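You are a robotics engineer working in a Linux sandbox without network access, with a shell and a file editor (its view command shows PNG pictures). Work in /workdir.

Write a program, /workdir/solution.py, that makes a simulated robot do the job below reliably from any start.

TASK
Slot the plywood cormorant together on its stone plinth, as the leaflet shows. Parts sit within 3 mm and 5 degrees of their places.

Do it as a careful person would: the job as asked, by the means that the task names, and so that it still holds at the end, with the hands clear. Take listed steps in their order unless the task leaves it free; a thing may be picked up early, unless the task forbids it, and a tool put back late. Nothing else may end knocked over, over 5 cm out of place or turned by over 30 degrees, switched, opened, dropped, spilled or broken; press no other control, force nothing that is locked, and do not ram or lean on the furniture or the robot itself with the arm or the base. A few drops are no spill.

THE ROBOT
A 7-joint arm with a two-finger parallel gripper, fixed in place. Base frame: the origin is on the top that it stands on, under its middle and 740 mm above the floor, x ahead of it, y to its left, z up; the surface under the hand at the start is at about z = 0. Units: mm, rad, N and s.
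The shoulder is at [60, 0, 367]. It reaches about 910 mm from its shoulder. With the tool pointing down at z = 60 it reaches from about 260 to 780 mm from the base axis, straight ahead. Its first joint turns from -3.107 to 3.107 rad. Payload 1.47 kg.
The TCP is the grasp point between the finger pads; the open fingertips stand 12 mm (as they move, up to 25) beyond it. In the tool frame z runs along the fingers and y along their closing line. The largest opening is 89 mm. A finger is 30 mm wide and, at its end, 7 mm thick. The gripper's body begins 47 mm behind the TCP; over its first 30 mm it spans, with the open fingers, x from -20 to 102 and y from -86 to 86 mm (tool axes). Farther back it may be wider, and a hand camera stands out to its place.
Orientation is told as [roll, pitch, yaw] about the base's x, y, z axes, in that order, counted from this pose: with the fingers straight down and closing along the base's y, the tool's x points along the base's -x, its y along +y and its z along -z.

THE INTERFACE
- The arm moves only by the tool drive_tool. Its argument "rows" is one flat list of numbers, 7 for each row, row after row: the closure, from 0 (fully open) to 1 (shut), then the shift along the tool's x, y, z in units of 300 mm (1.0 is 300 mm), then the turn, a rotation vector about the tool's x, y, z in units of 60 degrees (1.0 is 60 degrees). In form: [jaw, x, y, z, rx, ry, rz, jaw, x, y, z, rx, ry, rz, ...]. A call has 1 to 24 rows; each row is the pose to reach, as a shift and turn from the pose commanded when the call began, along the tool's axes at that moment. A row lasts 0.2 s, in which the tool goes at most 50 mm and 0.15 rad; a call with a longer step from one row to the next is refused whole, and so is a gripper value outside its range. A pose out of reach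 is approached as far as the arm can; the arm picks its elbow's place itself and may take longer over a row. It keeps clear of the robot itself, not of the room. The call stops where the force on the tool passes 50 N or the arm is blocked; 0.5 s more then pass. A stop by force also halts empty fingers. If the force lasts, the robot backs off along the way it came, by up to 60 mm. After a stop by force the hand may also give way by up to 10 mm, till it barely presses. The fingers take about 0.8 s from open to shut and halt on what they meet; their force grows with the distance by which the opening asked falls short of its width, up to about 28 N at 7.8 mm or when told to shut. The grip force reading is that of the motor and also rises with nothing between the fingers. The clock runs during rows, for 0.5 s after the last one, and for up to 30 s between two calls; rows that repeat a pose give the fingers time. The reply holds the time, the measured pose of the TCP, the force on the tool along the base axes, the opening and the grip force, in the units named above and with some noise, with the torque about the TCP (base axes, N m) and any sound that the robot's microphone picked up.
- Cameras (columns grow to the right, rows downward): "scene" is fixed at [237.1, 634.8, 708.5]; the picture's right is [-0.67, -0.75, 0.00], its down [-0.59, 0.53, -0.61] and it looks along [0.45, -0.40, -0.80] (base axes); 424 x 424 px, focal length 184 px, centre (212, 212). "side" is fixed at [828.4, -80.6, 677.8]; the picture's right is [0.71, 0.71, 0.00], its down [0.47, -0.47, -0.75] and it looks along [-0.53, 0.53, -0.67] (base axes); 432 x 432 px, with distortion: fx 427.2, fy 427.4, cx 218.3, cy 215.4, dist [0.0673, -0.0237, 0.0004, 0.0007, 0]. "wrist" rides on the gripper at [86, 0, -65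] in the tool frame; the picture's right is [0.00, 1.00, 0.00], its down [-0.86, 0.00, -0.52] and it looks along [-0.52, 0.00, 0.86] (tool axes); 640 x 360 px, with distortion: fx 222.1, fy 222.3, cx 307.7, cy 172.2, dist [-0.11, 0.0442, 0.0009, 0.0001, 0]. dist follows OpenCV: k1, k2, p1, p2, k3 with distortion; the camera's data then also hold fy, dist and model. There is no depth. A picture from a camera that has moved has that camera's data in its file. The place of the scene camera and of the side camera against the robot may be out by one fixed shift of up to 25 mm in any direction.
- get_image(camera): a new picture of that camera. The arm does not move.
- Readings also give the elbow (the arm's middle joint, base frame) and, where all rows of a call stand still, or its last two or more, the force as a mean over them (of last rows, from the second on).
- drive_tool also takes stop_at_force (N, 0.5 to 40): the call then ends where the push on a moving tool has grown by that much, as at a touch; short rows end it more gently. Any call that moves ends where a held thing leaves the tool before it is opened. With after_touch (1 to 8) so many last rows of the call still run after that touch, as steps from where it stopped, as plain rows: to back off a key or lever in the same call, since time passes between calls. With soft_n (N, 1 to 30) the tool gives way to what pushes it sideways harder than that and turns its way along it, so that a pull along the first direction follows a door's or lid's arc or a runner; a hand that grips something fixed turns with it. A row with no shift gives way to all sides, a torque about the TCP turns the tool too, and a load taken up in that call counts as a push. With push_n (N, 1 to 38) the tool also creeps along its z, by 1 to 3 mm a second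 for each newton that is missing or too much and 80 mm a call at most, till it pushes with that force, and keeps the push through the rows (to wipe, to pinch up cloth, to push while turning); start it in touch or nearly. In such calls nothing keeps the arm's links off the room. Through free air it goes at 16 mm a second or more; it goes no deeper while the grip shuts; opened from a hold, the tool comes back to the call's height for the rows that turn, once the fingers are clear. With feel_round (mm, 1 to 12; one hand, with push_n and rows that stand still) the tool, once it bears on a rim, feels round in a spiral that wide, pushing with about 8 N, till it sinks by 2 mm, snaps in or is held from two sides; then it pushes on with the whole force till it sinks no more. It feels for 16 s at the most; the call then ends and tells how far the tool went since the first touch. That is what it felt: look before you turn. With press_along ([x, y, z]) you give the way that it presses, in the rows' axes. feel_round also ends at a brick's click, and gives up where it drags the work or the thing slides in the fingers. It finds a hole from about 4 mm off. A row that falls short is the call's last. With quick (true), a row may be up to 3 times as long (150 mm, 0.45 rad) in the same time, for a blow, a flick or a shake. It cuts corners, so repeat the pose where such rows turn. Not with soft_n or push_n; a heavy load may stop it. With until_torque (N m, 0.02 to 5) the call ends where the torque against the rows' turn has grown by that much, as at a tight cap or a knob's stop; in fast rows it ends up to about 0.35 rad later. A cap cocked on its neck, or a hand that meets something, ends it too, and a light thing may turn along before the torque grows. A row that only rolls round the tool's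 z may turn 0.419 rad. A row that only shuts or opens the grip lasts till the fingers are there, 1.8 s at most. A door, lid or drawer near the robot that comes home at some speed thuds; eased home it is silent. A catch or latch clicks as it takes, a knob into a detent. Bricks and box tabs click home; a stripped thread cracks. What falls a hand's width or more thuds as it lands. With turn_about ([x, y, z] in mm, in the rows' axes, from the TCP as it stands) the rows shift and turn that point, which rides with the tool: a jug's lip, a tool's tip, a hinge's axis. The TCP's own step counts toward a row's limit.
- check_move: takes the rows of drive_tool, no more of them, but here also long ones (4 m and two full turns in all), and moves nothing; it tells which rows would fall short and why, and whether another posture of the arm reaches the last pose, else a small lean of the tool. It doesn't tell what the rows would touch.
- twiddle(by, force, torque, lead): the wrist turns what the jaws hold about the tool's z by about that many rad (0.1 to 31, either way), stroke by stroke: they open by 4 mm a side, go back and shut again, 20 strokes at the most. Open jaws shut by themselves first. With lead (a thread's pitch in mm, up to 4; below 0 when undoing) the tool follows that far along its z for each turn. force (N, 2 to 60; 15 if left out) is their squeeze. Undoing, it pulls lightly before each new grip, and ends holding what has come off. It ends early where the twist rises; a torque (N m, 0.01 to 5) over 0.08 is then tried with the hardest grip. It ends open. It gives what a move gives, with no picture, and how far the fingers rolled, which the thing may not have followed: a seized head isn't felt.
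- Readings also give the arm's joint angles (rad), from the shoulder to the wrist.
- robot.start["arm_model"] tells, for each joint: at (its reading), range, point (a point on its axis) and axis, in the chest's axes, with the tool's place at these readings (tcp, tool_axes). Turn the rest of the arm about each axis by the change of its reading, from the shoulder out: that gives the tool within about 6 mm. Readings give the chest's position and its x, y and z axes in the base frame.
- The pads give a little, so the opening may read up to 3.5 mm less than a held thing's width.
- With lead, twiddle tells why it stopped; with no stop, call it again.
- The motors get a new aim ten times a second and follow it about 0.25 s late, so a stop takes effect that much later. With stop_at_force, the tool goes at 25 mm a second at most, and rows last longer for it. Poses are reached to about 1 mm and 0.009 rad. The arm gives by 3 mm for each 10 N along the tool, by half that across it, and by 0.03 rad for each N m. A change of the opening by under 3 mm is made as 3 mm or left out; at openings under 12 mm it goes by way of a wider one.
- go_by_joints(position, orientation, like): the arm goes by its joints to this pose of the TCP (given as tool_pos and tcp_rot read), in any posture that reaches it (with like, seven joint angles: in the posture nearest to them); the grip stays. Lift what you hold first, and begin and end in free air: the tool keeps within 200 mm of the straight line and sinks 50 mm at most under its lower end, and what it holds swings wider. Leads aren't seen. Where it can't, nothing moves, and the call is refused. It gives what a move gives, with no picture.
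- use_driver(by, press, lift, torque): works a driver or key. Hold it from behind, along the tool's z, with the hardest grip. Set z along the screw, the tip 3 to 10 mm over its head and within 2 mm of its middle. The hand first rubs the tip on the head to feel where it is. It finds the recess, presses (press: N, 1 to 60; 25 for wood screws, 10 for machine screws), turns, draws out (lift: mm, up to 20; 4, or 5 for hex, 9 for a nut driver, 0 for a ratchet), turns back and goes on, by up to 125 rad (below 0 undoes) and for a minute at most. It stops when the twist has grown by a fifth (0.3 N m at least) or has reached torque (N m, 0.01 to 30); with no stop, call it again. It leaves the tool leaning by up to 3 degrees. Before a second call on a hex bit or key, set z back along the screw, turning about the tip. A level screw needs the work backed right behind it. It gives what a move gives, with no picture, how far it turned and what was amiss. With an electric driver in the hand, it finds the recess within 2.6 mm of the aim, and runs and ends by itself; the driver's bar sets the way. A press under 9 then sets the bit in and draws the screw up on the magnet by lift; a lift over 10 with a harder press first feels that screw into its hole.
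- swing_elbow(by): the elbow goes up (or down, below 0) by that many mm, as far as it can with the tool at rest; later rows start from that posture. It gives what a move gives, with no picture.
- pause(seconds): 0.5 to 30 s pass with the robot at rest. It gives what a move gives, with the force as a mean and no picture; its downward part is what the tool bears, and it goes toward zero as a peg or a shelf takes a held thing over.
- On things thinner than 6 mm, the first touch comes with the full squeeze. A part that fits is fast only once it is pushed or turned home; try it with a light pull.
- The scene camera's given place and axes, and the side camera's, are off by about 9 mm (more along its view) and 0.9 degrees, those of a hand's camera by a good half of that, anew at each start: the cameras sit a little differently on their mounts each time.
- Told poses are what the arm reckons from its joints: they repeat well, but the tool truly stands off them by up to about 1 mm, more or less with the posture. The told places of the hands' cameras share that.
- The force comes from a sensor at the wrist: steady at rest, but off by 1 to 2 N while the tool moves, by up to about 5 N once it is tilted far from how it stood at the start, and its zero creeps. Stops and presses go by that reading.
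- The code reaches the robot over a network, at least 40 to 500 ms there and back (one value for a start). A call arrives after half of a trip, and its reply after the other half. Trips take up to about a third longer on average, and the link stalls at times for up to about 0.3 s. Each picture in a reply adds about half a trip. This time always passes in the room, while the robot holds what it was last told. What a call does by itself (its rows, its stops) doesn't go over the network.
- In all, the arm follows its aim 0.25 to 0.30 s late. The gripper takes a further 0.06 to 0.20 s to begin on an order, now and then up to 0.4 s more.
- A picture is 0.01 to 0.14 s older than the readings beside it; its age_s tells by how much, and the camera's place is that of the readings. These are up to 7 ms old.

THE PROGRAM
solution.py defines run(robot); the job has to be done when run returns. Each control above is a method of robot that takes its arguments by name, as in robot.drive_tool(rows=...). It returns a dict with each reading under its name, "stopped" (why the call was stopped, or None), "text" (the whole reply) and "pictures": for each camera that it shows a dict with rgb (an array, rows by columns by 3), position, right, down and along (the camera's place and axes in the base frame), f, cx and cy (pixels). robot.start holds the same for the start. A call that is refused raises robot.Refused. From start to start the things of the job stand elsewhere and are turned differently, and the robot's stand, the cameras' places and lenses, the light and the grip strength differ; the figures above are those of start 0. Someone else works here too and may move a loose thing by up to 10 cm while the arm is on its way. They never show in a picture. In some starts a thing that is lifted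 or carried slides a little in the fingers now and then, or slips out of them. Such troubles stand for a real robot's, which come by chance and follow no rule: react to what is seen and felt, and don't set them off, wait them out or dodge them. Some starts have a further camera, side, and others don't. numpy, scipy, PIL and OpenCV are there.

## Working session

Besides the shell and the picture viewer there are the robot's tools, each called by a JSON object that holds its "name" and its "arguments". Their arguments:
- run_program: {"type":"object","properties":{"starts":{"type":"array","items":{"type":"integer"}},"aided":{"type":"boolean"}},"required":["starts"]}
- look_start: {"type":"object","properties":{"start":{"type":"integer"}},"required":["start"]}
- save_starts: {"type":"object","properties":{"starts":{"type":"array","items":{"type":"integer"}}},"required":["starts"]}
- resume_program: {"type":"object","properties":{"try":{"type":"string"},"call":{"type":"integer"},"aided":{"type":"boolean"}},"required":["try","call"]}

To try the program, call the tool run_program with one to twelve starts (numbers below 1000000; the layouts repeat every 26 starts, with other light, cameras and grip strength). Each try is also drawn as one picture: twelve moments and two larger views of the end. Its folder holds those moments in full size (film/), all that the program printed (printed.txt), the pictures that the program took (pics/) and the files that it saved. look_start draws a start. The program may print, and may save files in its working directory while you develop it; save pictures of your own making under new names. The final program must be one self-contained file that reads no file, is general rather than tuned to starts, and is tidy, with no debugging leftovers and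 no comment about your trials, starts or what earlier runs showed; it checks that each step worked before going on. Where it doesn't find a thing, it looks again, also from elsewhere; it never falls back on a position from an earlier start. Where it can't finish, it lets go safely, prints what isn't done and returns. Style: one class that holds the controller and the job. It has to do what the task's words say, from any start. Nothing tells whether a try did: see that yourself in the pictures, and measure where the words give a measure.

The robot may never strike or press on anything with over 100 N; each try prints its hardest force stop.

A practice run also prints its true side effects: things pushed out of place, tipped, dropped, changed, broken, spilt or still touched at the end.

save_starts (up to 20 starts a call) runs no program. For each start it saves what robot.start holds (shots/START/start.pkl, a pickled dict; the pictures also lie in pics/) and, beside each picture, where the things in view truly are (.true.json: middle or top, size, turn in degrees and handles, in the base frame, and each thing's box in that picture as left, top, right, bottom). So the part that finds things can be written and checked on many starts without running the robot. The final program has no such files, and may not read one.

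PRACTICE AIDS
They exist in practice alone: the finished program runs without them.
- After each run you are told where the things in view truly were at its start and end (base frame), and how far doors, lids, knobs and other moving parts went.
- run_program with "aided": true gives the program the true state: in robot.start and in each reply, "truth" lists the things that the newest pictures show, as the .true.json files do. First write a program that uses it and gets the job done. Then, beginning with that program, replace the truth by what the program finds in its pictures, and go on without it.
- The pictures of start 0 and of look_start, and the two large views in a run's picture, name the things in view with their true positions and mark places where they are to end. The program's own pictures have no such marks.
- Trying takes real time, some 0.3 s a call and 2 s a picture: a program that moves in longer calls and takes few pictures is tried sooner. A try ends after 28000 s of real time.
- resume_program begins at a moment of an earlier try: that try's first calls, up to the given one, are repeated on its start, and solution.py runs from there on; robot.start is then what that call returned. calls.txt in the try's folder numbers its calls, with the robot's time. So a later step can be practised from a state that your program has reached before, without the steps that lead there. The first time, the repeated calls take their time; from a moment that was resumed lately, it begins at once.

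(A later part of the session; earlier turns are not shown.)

```bash
cd /workdir && cat src/b2_solids.py src/b3_paint.py src/d_vision.py
```

```text
def solid(outline, thickness):
    """A flat shape's box, a map of the depth inside its outline, and points on its faces and edges.

    Each edge point comes with the edge's direction and the normals of the two faces that meet there.
    """
    corners = np.insert(np.array(outline, float), 1, 0, axis=1)
    sides = np.roll(corners, -1, axis=0) - corners
    normals = unit(np.cross(Y, sides))
    half = Y * thickness / 2
    edges = []
    for corner, side, normal, before in zip(corners, sides, normals, np.roll(normals, 1, axis=0)):
        for part, sign in itertools.product(midpoints(norm(side) / 3), (1, -1)):
            edges.append((corner + part * side + sign * half, unit(side), normal, sign * Y))
        if before @ side < 0:
            edges += [(corner + (2 * part - 1) * half, Y, normal, before) for part in midpoints(thickness / 3)]
    box = np.array([corners.min(0) - half, corners.max(0) + half])
    origin = np.floor(box[0, ::2]) - 10
    mask = np.zeros((box[1, ::2] - origin + 10).astype(int)[::-1], np.uint8)
    cv2.fillPoly(mask, [np.round((corners[:, ::2] - origin) * 16).astype(np.int32)], 1, shift=4)
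    depth = cv2.distanceTransform(mask, cv2.DIST_L2, 3) - cv2.distanceTransform(1 - mask, cv2.DIST_L2, 3)
    inner = np.insert(np.argwhere(mask[::5, ::5])[:, ::-1] * 5 + origin, 1, 0, axis=1)
    edges = np.array(edges)
    cloud = np.vstack([edges[:, 0], inner - half, inner + half])
    return SimpleNamespace(corners=corners, box=box, origin=origin, depth=depth, inner=inner, edges=edges,
                           cloud=cloud, centre=inner.mean(0))


def midpoints(count):
    count = max(1, round(count))
    return (np.arange(count) + 0.5) / count


def plan_grid(pose, half_length, half_width, step):
    """A rectangular grid of points in a pose's x-y plane."""
    x, y = np.meshgrid(np.arange(-half_length, half_length + 1, step), np.arange(-half_width, half_width + 1, step))
    return apply(pose, np.stack([x, y, 0 * x], -1))


def match_plan(plan, grid, pattern, radius, yaws):
    """Finds a pattern in a plan view over a square grid. Gives the correlation and the pattern's pose.

    pattern(x, y) tells where it is bright and where it counts; radius is its size in cells of the grid.
    """
    step, best = norm(grid[0, 1] - grid[0, 0]), (-1, None)
    for yaw in yaws:
        x, y, _ = np.moveaxis(plan_grid(turn(Z, -yaw), radius * step, radius * step, step), -1, 0)
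        bright, counts = (np.float32(layer) for layer in pattern(x, y))
        scores = cv2.matchTemplate(np.float32(plan), cv2.GaussianBlur(bright, (0, 0), 1), cv2.TM_CCOEFF_NORMED,
                                   mask=counts)
        scores = np.where(abs(scores) < 1, scores, 0)
        row, column = np.unravel_index(scores.argmax(), scores.shape)
        if scores[row, column] > best[0]:
            best = scores[row, column], shift(grid[row + radius, column + radius]) @ turn(Z, yaw)
    return best


def lookup(image, places):
    """Interpolates an image at an array of (column, row) places with at least two axes before the last."""
    places = places.astype(np.float32)
    flat = places.reshape(-1, places.shape[-2], 2)
    values = cv2.remap(image, flat, None, cv2.INTER_LINEAR, borderMode=cv2.BORDER_REPLICATE)
    return values.reshape(places.shape[:-1] + image.shape[2:])


def box_crossing(box, start, rays):
    """Where rays enter and leave a box, as fractions of their lengths."""
    hits = (box[:, None] - start) / np.where(abs(rays) < 1e-6, 1e-6, rays)
    return np.maximum(hits.min(0).max(1), 0), np.minimum(hits.max(0).min(1), 1)


SOLIDS = {name: solid(outline, 103 if name == 'plinth' else 6) for name, outline in OUTLINES.items()}


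def fingertip(opening):
    """How far the fingertips stand beyond the TCP."""
    return np.sqrt(55 ** 2 - (opening / 2 - 9) ** 2) - 30


def hand_boxes(opening):
    """Boxes around the fingers and the palm, in tool axes."""
    tip, half = fingertip(opening), opening / 2
    finger = np.array([[(-15, half, tip - 22), (15, half + 7, tip)],
                       [(-15, half, tip - 48), (15, half + 12, tip - 22)],
                       [(-16, half, tip - 70), (16, half + 20, tip - 42)],
                       [(-12, half, tip - 100), (12, half + 42, tip - 52)]])
    return np.vstack([finger, np.sort(finger * (1, -1, 1), axis=1), [[(-20, -45, -77), (20, 45, -47)]]])


WRIST_BOXES = np.array([[(-38, -55, -260), (38, 55, -77)], [(-62, -22, -140), (-35, 22, -88)],
                        [(68, -22, -105), (118, 22, -55)], [(35, -10, -150), (90, 10, -85)]])

# Ranges of hue (degrees), saturation and value under white light; a paint may have several.
ANY_HUE = (-100, 400)
TEAL = [((162, 202), (0.33, 2), (0.08, 2))]
PAINTS = dict(
    wave=[((208, 260), (0.3, 2), (0.08, 2))],
    body=[(ANY_HUE, (-1, 0.36), (-1, 0.33))],
    white=[(ANY_HUE, (-1, 0.08), (0.45, 2)), ((0, 38), (-1, 0.29), (0.38, 2))],
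    yellow=[((37, 60), (0.63, 2), (0.25, 2))],
    orange=[((18, 32), (0.68, 2), (0.36, 2))],
    red=[((-20, 15), (0.5, 2), (0.15, 2))],
    brown=[((15, 27), (0.42, 0.8), (0.1, 0.58))],
    tail=[((85, 157), (0.22, 2), (0.1, 2))],
    wing1=TEAL,
    wing2=TEAL,
    plinth=[(ANY_HUE, (-1, 0.2), (0.35, 2))],
    board=[((24, 38), (0.3, 0.6), (0.25, 2))],
)

    # ---- pictures ----

    def look(self):
        """Takes a picture with the hand's camera."""
        picture = self.robot.get_image(camera='wrist')['pictures']['wrist']
        axes = Rotation.from_matrix(np.array([picture['right'], picture['down'], picture['along']]).T)
        lens = np.array([[picture['f'], 0, picture['cx']], [0, picture.get('fy', picture['f']), picture['cy']],
                         [0, 0, 1]])
        view = SimpleNamespace(rgb=picture['rgb'].astype(np.float32) / 255, lens=lens, paints={},
                               told=frame(axes.as_matrix(), picture['position']),
                               dist=np.array(picture.get('dist', np.zeros(5)), float))
        height, width = view.rgb.shape[:2]
        pixels = np.mgrid[1.5:height:4, 1.5:width:4][::-1].transpose(1, 2, 0)
        rays = np.insert(cv2.undistortPoints(pixels.reshape(-1, 1, 2), lens, view.dist)[:, 0], 2, 1, axis=1)
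        eye = inv(self.tool()) @ self.camera(view)
        clear = np.ones(len(rays), bool)
        for box in hand_boxes(self.now['width']):
            enter, leave = box_crossing(box + [[-2], [2]], eye[:3, 3], 300 * rays @ eye[:3, :3].T)
            clear &= enter >= leave
        view.clear = cv2.resize(clear.reshape(pixels.shape[:2]).astype(np.float32), (width, height))
        view.clear[:3] = view.clear[-3:] = view.clear[:, :3] = view.clear[:, -3:] = 0
        return view

    def camera(self, view):
        return view.told @ nudge(self.mount)

    def project(self, points, view):
        camera = self.camera(view)
        local = (points - camera[:3, 3]) @ camera[:3, :3]
        x, y = np.moveaxis(np.clip(local[..., :2] / np.maximum(local[..., 2:], 1), -3, 3), -1, 0)
        k1, k2, p1, p2, k3 = view.dist
        r = x * x + y * y
        gain = 1 + r * (k1 + r * (k2 + r * k3)) + 2 * (p1 * y + p2 * x)
        return np.stack([x * gain + p2 * r, y * gain + p1 * r], -1) * view.lens.diagonal()[:2] + view.lens[:2, 2]

    def paint(self, name, view):
        """How well each pixel matches a thing's colour, from 0 to 1."""
        if name not in view.paints:
            hsv = cv2.cvtColor(cv2.GaussianBlur(view.rgb, (0, 0), 0.6) / self.white, cv2.COLOR_RGB2HSV)
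            hsv[..., 0] = (hsv[..., 0] + 40) % 360 - 40
            match = 0
            for ranges in PAINTS[name]:
                low, high = np.array(ranges, np.float32).T
                margin = np.minimum(hsv - low, high - hsv) / np.float32([4, 0.08, 0.08])
                match = np.maximum(match, np.clip(margin.min(2) + 0.5, 0, 1))
            view.paints[name] = match
        return view.paints[name]

    def covered(self, name, points, view, poses):
        """Which points lie behind a known thing, or in front of one that has the same colour as the named."""
        covered = np.zeros(len(points), bool)
        for other, pose in poses.items():
            shape, eye = SOLIDS[other], apply(inv(pose), self.camera(view)[:3, 3])
            alike = PAINTS[other] is PAINTS[name] or (name, other) == ('white', 'plinth')
            rays = (apply(inv(pose), points) - eye) * (3 if alike else 0.99)
            enter, leave = box_crossing(shape.box, eye, rays)
            near = enter < leave
            if near.any():
                stops = eye + rays[near, None] * np.linspace(enter[near], leave[near], 10).T[..., None]
                covered[near] |= (lookup(shape.depth, stops[..., ::2] - shape.origin) > 0).any(1)
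        return covered

    # ---- measuring a pose from a thing's silhouette ----

    def silhouette(self, name, poses, view):
        """The visible silhouette: its points on the thing, their pixels and the outward directions there."""
        pose, edges = poses[name], SOLIDS[name].edges
        sights = apply(inv(pose), self.camera(view)[:3, 3]) - edges[:, 0]
        facing = np.einsum('nij,nj->ni', edges[:, 2:], sights) > 0
        outward = unit(np.cross(sights, edges[:, 1])) * norm(sights, axis=1)[:, None] / view.lens[0, 0]
        outward *= np.sign((outward * (edges[:, 2] + edges[:, 3])).sum(1))[:, None]
        points, ahead, beside = (apply(pose, edges[:, 0] + step) for step in (0, edges[:, 1], 2.5 * outward))
        pixels = self.project(points, view)
        normals = unit(self.project(ahead, view) - pixels)[:, ::-1] * (1, -1)
        normals *= np.sign(((self.project(beside, view) - pixels) * normals).sum(1))[:, None]
        seen = (facing[:, 0] != facing[:, 1]) & (lookup(view.clear, pixels[:, None])[:, 0] > 0.9)
        if pose[2, 2] > 0.9:
            seen &= points[:, 2] > self.ground + RAIL_HEIGHT + 1
        seen[seen] = ~self.covered(name, beside[seen], view, poses)
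        return edges[seen, 0], pixels[seen], normals[seen]

    def edges(self, name, poses, view, reach):
        """Seeks the silhouette's edge up to reach pixels from where it is expected.

        Gives the points for which it was found, where, the outward directions, and how many were sought.
        """
        points, pixels, normals = self.silhouette(name, poses, view)
        if not len(points):
            return points, pixels, normals, 0
        steps = np.arange(-reach - 4, reach + 4.1, 0.25)
        lines = pixels[:, None] + steps[:, None] * normals[:, None]
        along = normals[:, None, ::-1] * (1, -1)
        match, colour = (sum(lookup(image, lines + side * along) for side in (-1, 0, 1)) / 3
                         for image in (self.paint(name, view), view.rgb))
        rows = np.arange(len(points))
        drop = -12 * gaussian_filter1d(match, 5, axis=1, order=1)
        rough = (drop * np.exp(-0.3 * (steps / reach) ** 2))[:, 16:-16].argmax(1) + 16
        contrast = colour[rows, rough - 7] - colour[rows, rough + 7]
        slope = -gaussian_filter1d(np.einsum('nsc,nc->ns', colour, contrast), 3, axis=1, order=1)
        fine = np.where(abs(np.arange(len(steps)) - rough[:, None]) <= 6, slope, -1).argmax(1)
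        before, peak, after = (slope[rows, fine + k] for k in (-1, 0, 1))
        offset = steps[fine] + 0.125 * np.clip((after - before) / (2 * peak - before - after + 1e-9), -1, 1)
        found = (drop[rows, rough] > 0.4) & (abs(fine - rough) < 6)
        return points[found], (pixels + offset[:, None] * normals)[found], normals[found], len(points)

    def fit(self, names, views, spread, reaches=(5, 2, 1.5), mount=0):
        """Moves the named things as one until their silhouettes match the pictures.

        spread is how far they may be off, in mm and degrees along and about the first one's axes; mount is
        the same for the camera on the hand. Gives the new poses and the share of the silhouettes that was found.
        """
        start = {name: self.poses[name] for name in names}
        pivot, scale = start[names[0]], np.r_[spread, np.zeros(6) + mount]
        free, change = scale > 0, np.r_[np.zeros(6), self.mount]

        def moved():
            return {name: pivot @ nudge(change) @ inv(pivot) @ pose for name, pose in start.items()}

        def misses(values):
            change[free] = values
            self.mount, poses = change[6:], moved()
            return np.concatenate([((self.project(apply(poses[name], points), view) - pixels) * normals).sum(1)
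                                   for name, view, points, pixels, normals, _ in found])

        for reach in reaches:
            poses, tolerance = {**self.poses, **moved()}, 0.2 * reach + 0.1
            found = [(name, view, *self.edges(name, poses, view, reach)) for name in names for view in views]
            best = least_squares(lambda values: np.r_[soften(misses(values) / tolerance), values / scale[free]],
                                 change[free], x_scale=scale[free], max_nfev=15).x
            matched = (abs(misses(best)) < 1).sum()
        return moved(), matched / max(20, sum(sought for *_, sought in found))

    # ---- searching ----

    def likeness(self, name, points, views):
        """How well points match a thing's colour in all the pictures that show them."""
        total = count = 0
        for view in views:
            pixels = self.project(points, view)
            clear = lookup(view.clear, pixels)
            total, count = total + clear * lookup(self.paint(name, view), pixels), count + clear
        return (total / np.maximum(count, 2)) ** 2

    def vacant(self, name, points):
        """Which points are not taken up by the plinth or by the named part's twin."""
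        vacant = np.ones(points.shape[:-1], bool)
        for other, pose in self.poses.items():
            if other != name and (PAINTS[other] is PAINTS[name] or other == 'plinth'):
                local, box = apply(inv(pose), points), SOLIDS[other].box + np.outer((-1, 1), (2, 12, 2))
                vacant &= ((local < box[0]) | (local > box[1])).any(-1)
        return vacant

    def search(self, name, views, area, standing):
        """Gives the likeliest poses of a part over a grid of places, standing on the board or lying anyhow."""
        shape = SOLIDS[name]
        rim = shape.edges[shape.edges[:, 3, 1] > 0.9]
        probes = [shape.inner[lookup(shape.depth, (shape.inner[:, ::2] - shape.origin)[:, None])[:, 0] > 1.5],
                  rim[:, 0] * (1, 0, 1) - 2 * rim[:, 2], rim[:, 0] * (1, 0, 1) + 4 * rim[:, 2]]
        probes = [self.random.choice(points[points[:, 2] > standing * (RAIL_HEIGHT + 3) - 5], 40) for points in probes]
        row, column = np.unravel_index(shape.depth.argmax(), shape.depth.shape)
        anchor = np.insert(shape.origin + (column, row), 1, 0)
        weights = np.repeat([0.5, 0.5, -1], 40) / 40

        heights = [self.ground + anchor[2]] if standing else np.arange(3, 80, 6)
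        grid = np.array([area * (1, 1, 0) + height * Z for height in heights])
        votes = self.likeness(name, grid, views) * self.vacant(name, grid)
        blobs, _ = label(votes > max(0.2, 0.5 * votes.max()))
        sizes = np.bincount(blobs.ravel(), votes.ravel())[1:]

        results = []
        for blob in np.argsort(-sizes)[:6] + 1:
            places = self.random.choice(grid[blobs == blob], 600 if standing else 3000)
            turns = Rotation.from_rotvec(np.outer(self.random.uniform(0, 2 * np.pi, len(places)), Z))
            if not standing:
                lying = np.c_[self.random.choice([-1, 1], len(places)) * np.pi / 2, np.zeros((len(places), 2))]
                leaning = self.random.normal(size=places.shape) * self.random.choice([0, 0.3, 1], (len(places), 1))
                turns = Rotation.from_rotvec(leaning) * turns * Rotation.from_rotvec(lying)
            for step in (8, 6, 4, 3, 2, 1.5, 1, 0.7, 0):
                points = np.einsum('nij,pj->npi', turns.as_matrix(), np.vstack(probes) - anchor) + places[:, None]
                sunk = np.maximum(-3 - points[..., 2].min(1), 0)
                scores = self.likeness(name, points, views) @ weights * self.vacant(name, places) - 0.02 * sunk
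                parents = np.repeat(np.argsort(-scores)[:20], 15)
                noise = self.random.normal(size=(len(parents), 6)) * step * ((1, 1, 0, 0, 0, 1) if standing else 1)
                noise[::15] = 0
                places = places[parents] + noise[:, :3]
                turns = Rotation.from_rotvec(noise[:, 3:] / norm(shape.box[1] - shape.box[0]) * 3) * turns[parents]
            results.append((scores.max(), frame(turns[0].as_matrix(), places[0]) @ shift(-anchor)))
        return sorted(results, key=lambda result: -result[0])

    def spot_plinth(self, view):
        """Gives the plinth's rough pose from one picture, or None."""
        def pattern(x, y):
            face = (abs(x) < 100) & (abs(y) < 51.5)
            for middle, length in ((BODY_SEAT[1], 60), (WAVE_SEAT[1], 150)):
                face &= (abs(x) > length / 2) | (abs(y - middle) > 3.5)
            return face, (abs(x) < 115) & (abs(y) < 66)

        top = plan_grid(shift((*self.camera(view)[:2, 3], self.ground + 30)), 600, 600, 3)
        score, pose = match_plan(lookup(view.rgb[..., 2], self.project(top, view)), top, pattern, 43, range(0, 360, 5))
        return shift(-30 * Z) @ pose if score > 0.6 else None

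    def spot_board(self, views):
        """Gives the pose of the middle of the board's top."""
        def pattern(x, y):
            beyond = np.maximum(abs(x) - BOARD[0], abs(y) - BOARD[1])
            return beyond < 0, abs(beyond) < 30

        top = plan_grid(shift(self.poses['plinth'][:3, 3]), 640, 640, 5)
        return match_plan(self.likeness('board', top, views), top, pattern, 88, range(180))[1]

    def balance_white(self, view):
        """Takes the colour of the light from the plinth's top."""
        top = plan_grid(self.poses['plinth'] @ shift(30 * Z), 80, 40, 8)
        colours = lookup(view.rgb, self.project(top, view)).reshape(-1, 3)
        self.white = np.median(colours / (colours[:, 1:2] + 1e-3), axis=0)
        view.paints.clear()
```

```bash
cd /workdir && cat dev/survey.py; cat dev/off.py; cat dev/lib.py; cat dev/sheet.py
```

```text
import pickle
np.set_printoptions(precision=2,suppress=True,linewidth=200)
class S:
    def __init__(self,robot):
        self.robot=robot; self.now=robot.start; self.aim=self.tool(); self.jaw=0.; self.log=[]; self.worst=0; self.resets=[]
        self.arm={k:np.array(v,float) for k,v in self.now['arm_model'].items()}
        self.chest=frame(np.array(self.now['chest axes']).T,self.now['chest position'])
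    def tool(self): return frame(Rotation.from_euler('xyz',self.now['tcp_rot']).as_matrix()@DOWN[:3,:3],self.now['tool_pos'])
    def forward(self,joints):
        pose,axes,points=self.chest,[],[]
        for axis,point,angle in zip(self.arm['axis'],self.arm['point'],joints-self.arm['at']):
            axes.append(pose[:3,:3]@axis); points.append(apply(pose,point))
            step=spin(axis*angle); step[:3,3]=point-step[:3,:3]@point; pose=pose@step
        return pose@frame(self.arm['tool_axes'].T,self.arm['tcp']),np.array(axes),np.array(points)
    def solve(self,T,q=None):
        fresh=q is None
        if fresh:
            az=np.arctan2(T[1,3],T[0,3]-60); q=np.array([az,.5,0,1.8,0,.84,wrap(az-np.arctan2(T[1,0],T[0,0]))])
        q=np.array(q,float); lo,hi=self.arm['range'].T
        for _ in range(30):
            F,axes,points=self.forward(q)
            e=np.r_[T[:3,3]-F[:3,3],300*rotation_vector(T@inv(F))]
            if norm(e)<1: 
                if fresh: q[6]=wrap(q[6])
                return q if np.all((q>lo+.1)&(q<hi-.1)) else None
            J=np.vstack([np.cross(axes,F[:3,3]-points).T,300*axes.T]); J[:,2]*=not fresh
            d=J.T@np.linalg.solve(J@J.T+100*np.eye(6),e); q=q+d*min(1,.6/abs(d).max())
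    def send(s,poses,**kw):
        rows=[]
        for T in poses:
            D=inv(s.aim)@T; rows+=[s.jaw,*(D[:3,3]/300),*(rotation_vector(D)/(np.pi/3))]
        s.now=s.robot.drive_tool(rows=[float(x) for x in rows],**kw)
        if s.now['stopped']: s.aim=s.tool(); print(s.now['stopped']); return False
        s.aim=poses[-1]
        if norm(s.aim[:3,3]-s.tool()[:3,3])>3: print('SHORT',s.now['text']); s.aim=s.tool(); return False
        return True
    def split(s,T):
        M=T@DOWN; yaw=np.arctan2(M[1,0]-M[0,1],M[0,0]+M[1,1]); return yaw,rotation_vector(spin(-yaw*Z)@M)
    def path(s,A,B,extra=0):
        ya,ta=s.split(A); yb,tb=s.split(B); dy=wrap(yb-ya); dy-=extra*np.sign(dy)*2*np.pi
        n=int(max(1,np.ceil(norm(B[:3,3]-A[:3,3])/45),np.ceil(np.hypot(dy,norm(tb-ta))/.13)))
        return [shift(A[:3,3]+f*(B[:3,3]-A[:3,3]))@spin((ya+f*dy)*Z)@spin(ta+f*(tb-ta))@DOWN for f in np.arange(1,n+1)/n]
    def follow(s,poses):
        poses=poses+[poses[-1]]
        while poses:
            n=len(poses) if len(poses)<=23 else 22
            if not s.send(poses[:n]): return False
            poses=poses[n:]
        return True
    def go(s,T):
        if s.solve(T) is None: return False
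        for extra in (0,1):
            P=s.path(s.aim,T,extra); q=s.now['joint angles']
            for p in P:
                q=s.solve(p,q)
                if q is None: break
            else:
                s.follow(P); r=np.array(s.now['joint angles']); s.worst=max(s.worst,abs(r-q).max())
                if abs(r[2])>.5 and T[2,3]>200:
                    t=s.now['t']; s.now=s.robot.go_by_joints(position=list(T[:3,3]),orientation=list(Rotation.from_matrix((T@DOWN)[:3,:3]).as_euler('xyz')),like=[float(x) for x in s.solve(T)]); s.aim=T
                    s.resets.append((round(r[2],1),round(s.now['joint angles'][2],1),round(s.now['t']-t,1)))
                return True
        print('no path'); return False
    def shot(s,tag):
        d=s.robot.get_image(camera='wrist'); s.log.append((tag,d.get('truth'),{k:v for k,v in s.now.items() if k not in('pictures','truth')},dict(d['pictures']['wrist'])))
    def aimed(s,target,R,dist,side=0):
        al=R[:3,:3]@unit(np.array([-.3,side,1])); return shift(target-dist*al)@R@shift([-86,0,65])
    def run(s):
        wv=[t for t in s.robot.start['truth'] if t['name']=='plywood wave'][0]
        R=turn(Z,wv['yaw']); B=shift([*wv['centre'][:2],12])@R@shift([-240,110,0]); c=apply(B,[0,-36.5,30]); s.log.append(('board',B,None,None))
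        s.follow(s.path(s.aim,shift(Z*(410-s.aim[2,3]))@s.aim))
        T=shift([60,0,0])@turn(Z,25)@shift([400,0,430])@turn(Y,-25)@turn(Z,180)@DOWN; q=s.solve(T)
        s.now=s.robot.go_by_joints(position=list(T[:3,3]),orientation=list(Rotation.from_matrix((T@DOWN)[:3,:3]).as_euler('xyz')),like=[float(x) for x in q]); s.aim=s.tool()
        s.shot('over')
        az=np.degrees(np.arctan2(c[1],c[0]-60))
        for k,(yaw,pitch,roll,d) in enumerate([(135,0,0,300),(90,10,20,270),(45,-20,0,260),(-45,0,-20,280),(-90,-20,0,260),(-135,10,0,280)]):
            Rt=turn(Z,az+yaw)@turn(X,180)@turn(Y,pitch)@turn(X,roll)
            if s.go(s.aimed(c,Rt,d)): s.shot('cal%d'%k)
            else: print('skip cal',k)
        for k,(u,v) in enumerate([(-190,-110),(170,-110),(170,60),(-190,60)]):
            for yaw in (90,-90):
                T=B@shift([u,v,260])@turn(Z,yaw*np.sign(v))@turn(X,180)
                if s.go(T): s.shot('kit%d'%k); break
            else: print('skip kit',k)
        for n,(u,v,z) in dict(ribs1=(-195,-70,110),ribs2=(-290,-70,110),ribs3=(-240,0,120),wings=(235,-100,180),body=(95,30,200)).items():
            for yaw in (0,180,90,-90):
                T=B@shift([u,v,z])@turn(Z,yaw)@turn(X,180)@shift([-40,0,0])
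                if s.solve(T) is not None and s.go(shift(Z*(220-s.aim[2,3]))@s.aim) and s.go(shift(Z*(208-z))@T) and s.go(T): s.shot(n); break
            else: print('skip',n)
def run(robot):
    j=S(robot)
    try: j.run()
    finally: print(round(j.worst,2),[tuple(map(float,r)) for r in j.resets]); pickle.dump(j.log,open('log.pkl','wb'))
import pickle,glob,sys,time
src=''.join(open(f'/workdir/src/{f}.py').read() for f in ('a_geometry','b_shapes','b2_solids','b3_paint'))+'\n\nclass V:\n'+open('/workdir/src/d_vision.py').read()
exec(compile(src,'/tmp/off_src.py','exec')); open('/tmp/off_src.py','w').write(src)
from sheet import sheet,label as caption
np.set_printoptions(precision=2,suppress=True,linewidth=200)
RACK=dict(wave=(240,-110),body=(90,115),white=(-300,-110),yellow=(-195,40),orange=(-300,-35),red=(-195,-35),brown=(-195,-110),tail=(-300,40),wing1=(242,40),wing2=(232,-35))
class O(V):
    def __init__(s): s.mount=np.zeros(6); s.white=np.ones(3,np.float32); s.poses={}; s.ground=12; s.random=np.random.default_rng(0)
    def tool(s): return frame(Rotation.from_euler('xyz',s.now['tcp_rot']).as_matrix()@DOWN[:3,:3],s.now['tool_pos'])
    def view(s,l):
        s.now=l[2]; s.robot=SimpleNamespace(get_image=lambda camera:dict(pictures=dict(wrist=l[3]))); v=s.look(); v.tag=l[0]; v.truth=l[1]; return v
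    def draw(s,v,names,k=2,reach=1.5):
        im=cv2.resize((v.rgb**.8*255*(.6+.4*v.clear[...,None])).astype(np.uint8),None,fx=k,fy=k,interpolation=cv2.INTER_CUBIC)
        for n in names:
            for P,c in ((s.silhouette(n,s.poses,v)[1],(255,0,255)),(s.edges(n,s.poses,v,reach)[1],(0,255,0))):
                for p in P: cv2.circle(im,tuple(np.round(((p+.5)*k-.5)*16).astype(int)),12,c,-1,cv2.LINE_AA,4)
        return caption(im,v.tag)
def six(T): return np.r_[T[:3,3],np.degrees(rotation_vector(T))]
RUNS=sorted(glob.glob('/workdir/runs/01[12]_*/log.pkl'))
import pickle,numpy as np,cv2
from scipy.spatial.transform import Rotation as Ro
np.set_printoptions(precision=3,suppress=True,linewidth=200)
R0=np.diag([-1.,1,-1])
def camR(p): return np.array([p['right'],p['down'],p['along']]).T
def proj(P,p,C=None,Rc=None):
    C=p['position'] if C is None else C; Rc=camR(p) if Rc is None else Rc
    q=(np.asarray(P)-C)@Rc
    x=q[...,0]/q[...,2]; y=q[...,1]/q[...,2]
    k1,k2,p1,p2,k3=p.get('dist',[0]*5)
    r2=x*x+y*y; g=1+r2*(k1+r2*(k2+r2*k3))
    return np.stack([p['f']*(x*g+2*p1*x*y+p2*(r2+2*x*x))+p['cx'],p.get('fy',p['f'])*(y*g+p1*(r2+2*y*y)+2*p2*x*y)+p['cy']],-1)
def rect(p,o,a,b,ra,rb,s,C=None,Rc=None):
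    A,B=np.meshgrid(np.arange(ra[0],ra[1],1/s),np.arange(rb[1],rb[0],-1/s))
    P=np.asarray(o)+A[...,None]*np.asarray(a)+B[...,None]*np.asarray(b)
    m=proj(P,p,C,Rc).astype(np.float32)
    return cv2.remap(p['rgb'],m[...,0],m[...,1],cv2.INTER_CUBIC)
def wr(n,im): cv2.imwrite(n,im[...,::-1] if im.ndim==3 else im)
def sheet(run,tags,out='../tmp/a.png',cols=3,g=.7,crop=None,s=1):
    import glob
    L=pickle.load(open(glob.glob(f'../runs/{run}_*')[0]+'/log.pkl','rb')); D={l[0]:l[-1] for l in L}
    ims=[]
    for t in tags:
        im=(255*(D[t]['rgb']/255.)**g).astype(np.uint8)
        if im.shape[1]==640: im=im[::-1,::-1]
        else: im=cv2.resize(im[100:343],(640,360),interpolation=cv2.INTER_CUBIC)
        if crop: im=im[crop[1]:crop[3],crop[0]:crop[2]]
        im=cv2.resize(im,None,fx=s,fy=s,interpolation=cv2.INTER_CUBIC); cv2.putText(im,t,(2,14),0,.5,(255,255,0),1); ims.append(im)
    while len(ims)%cols: ims.append(ims[0]*0)
    wr(out,np.vstack([np.hstack(ims[i:i+cols]) for i in range(0,len(ims),cols)]))
import pickle,numpy as np,cv2,sys
def sheet(ims,out='/workdir/tmp/a.png',cols=4,s=.75):
    ims=[cv2.resize(i,None,fx=s,fy=s,interpolation=cv2.INTER_AREA if s<1 else cv2.INTER_CUBIC) for i in ims]
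    while len(ims)%cols: ims.append(ims[0]*0)
    cv2.imwrite(out,np.vstack([np.hstack(ims[i:i+cols]) for i in range(0,len(ims),cols)])[...,::-1])
def label(im,t):
    im=np.ascontiguousarray(im).copy(); cv2.putText(im,t,(4,20),0,.7,(255,0,255),2); return im
if __name__=='__main__':
    L=pickle.load(open(f'/workdir/runs/{sys.argv[1]}/log.pkl','rb'))
    sheet([label(l[3]['rgb'],l[0]) for l in L if l[3] is not None and (len(sys.argv)<3 or l[0] in sys.argv[2:])])
```

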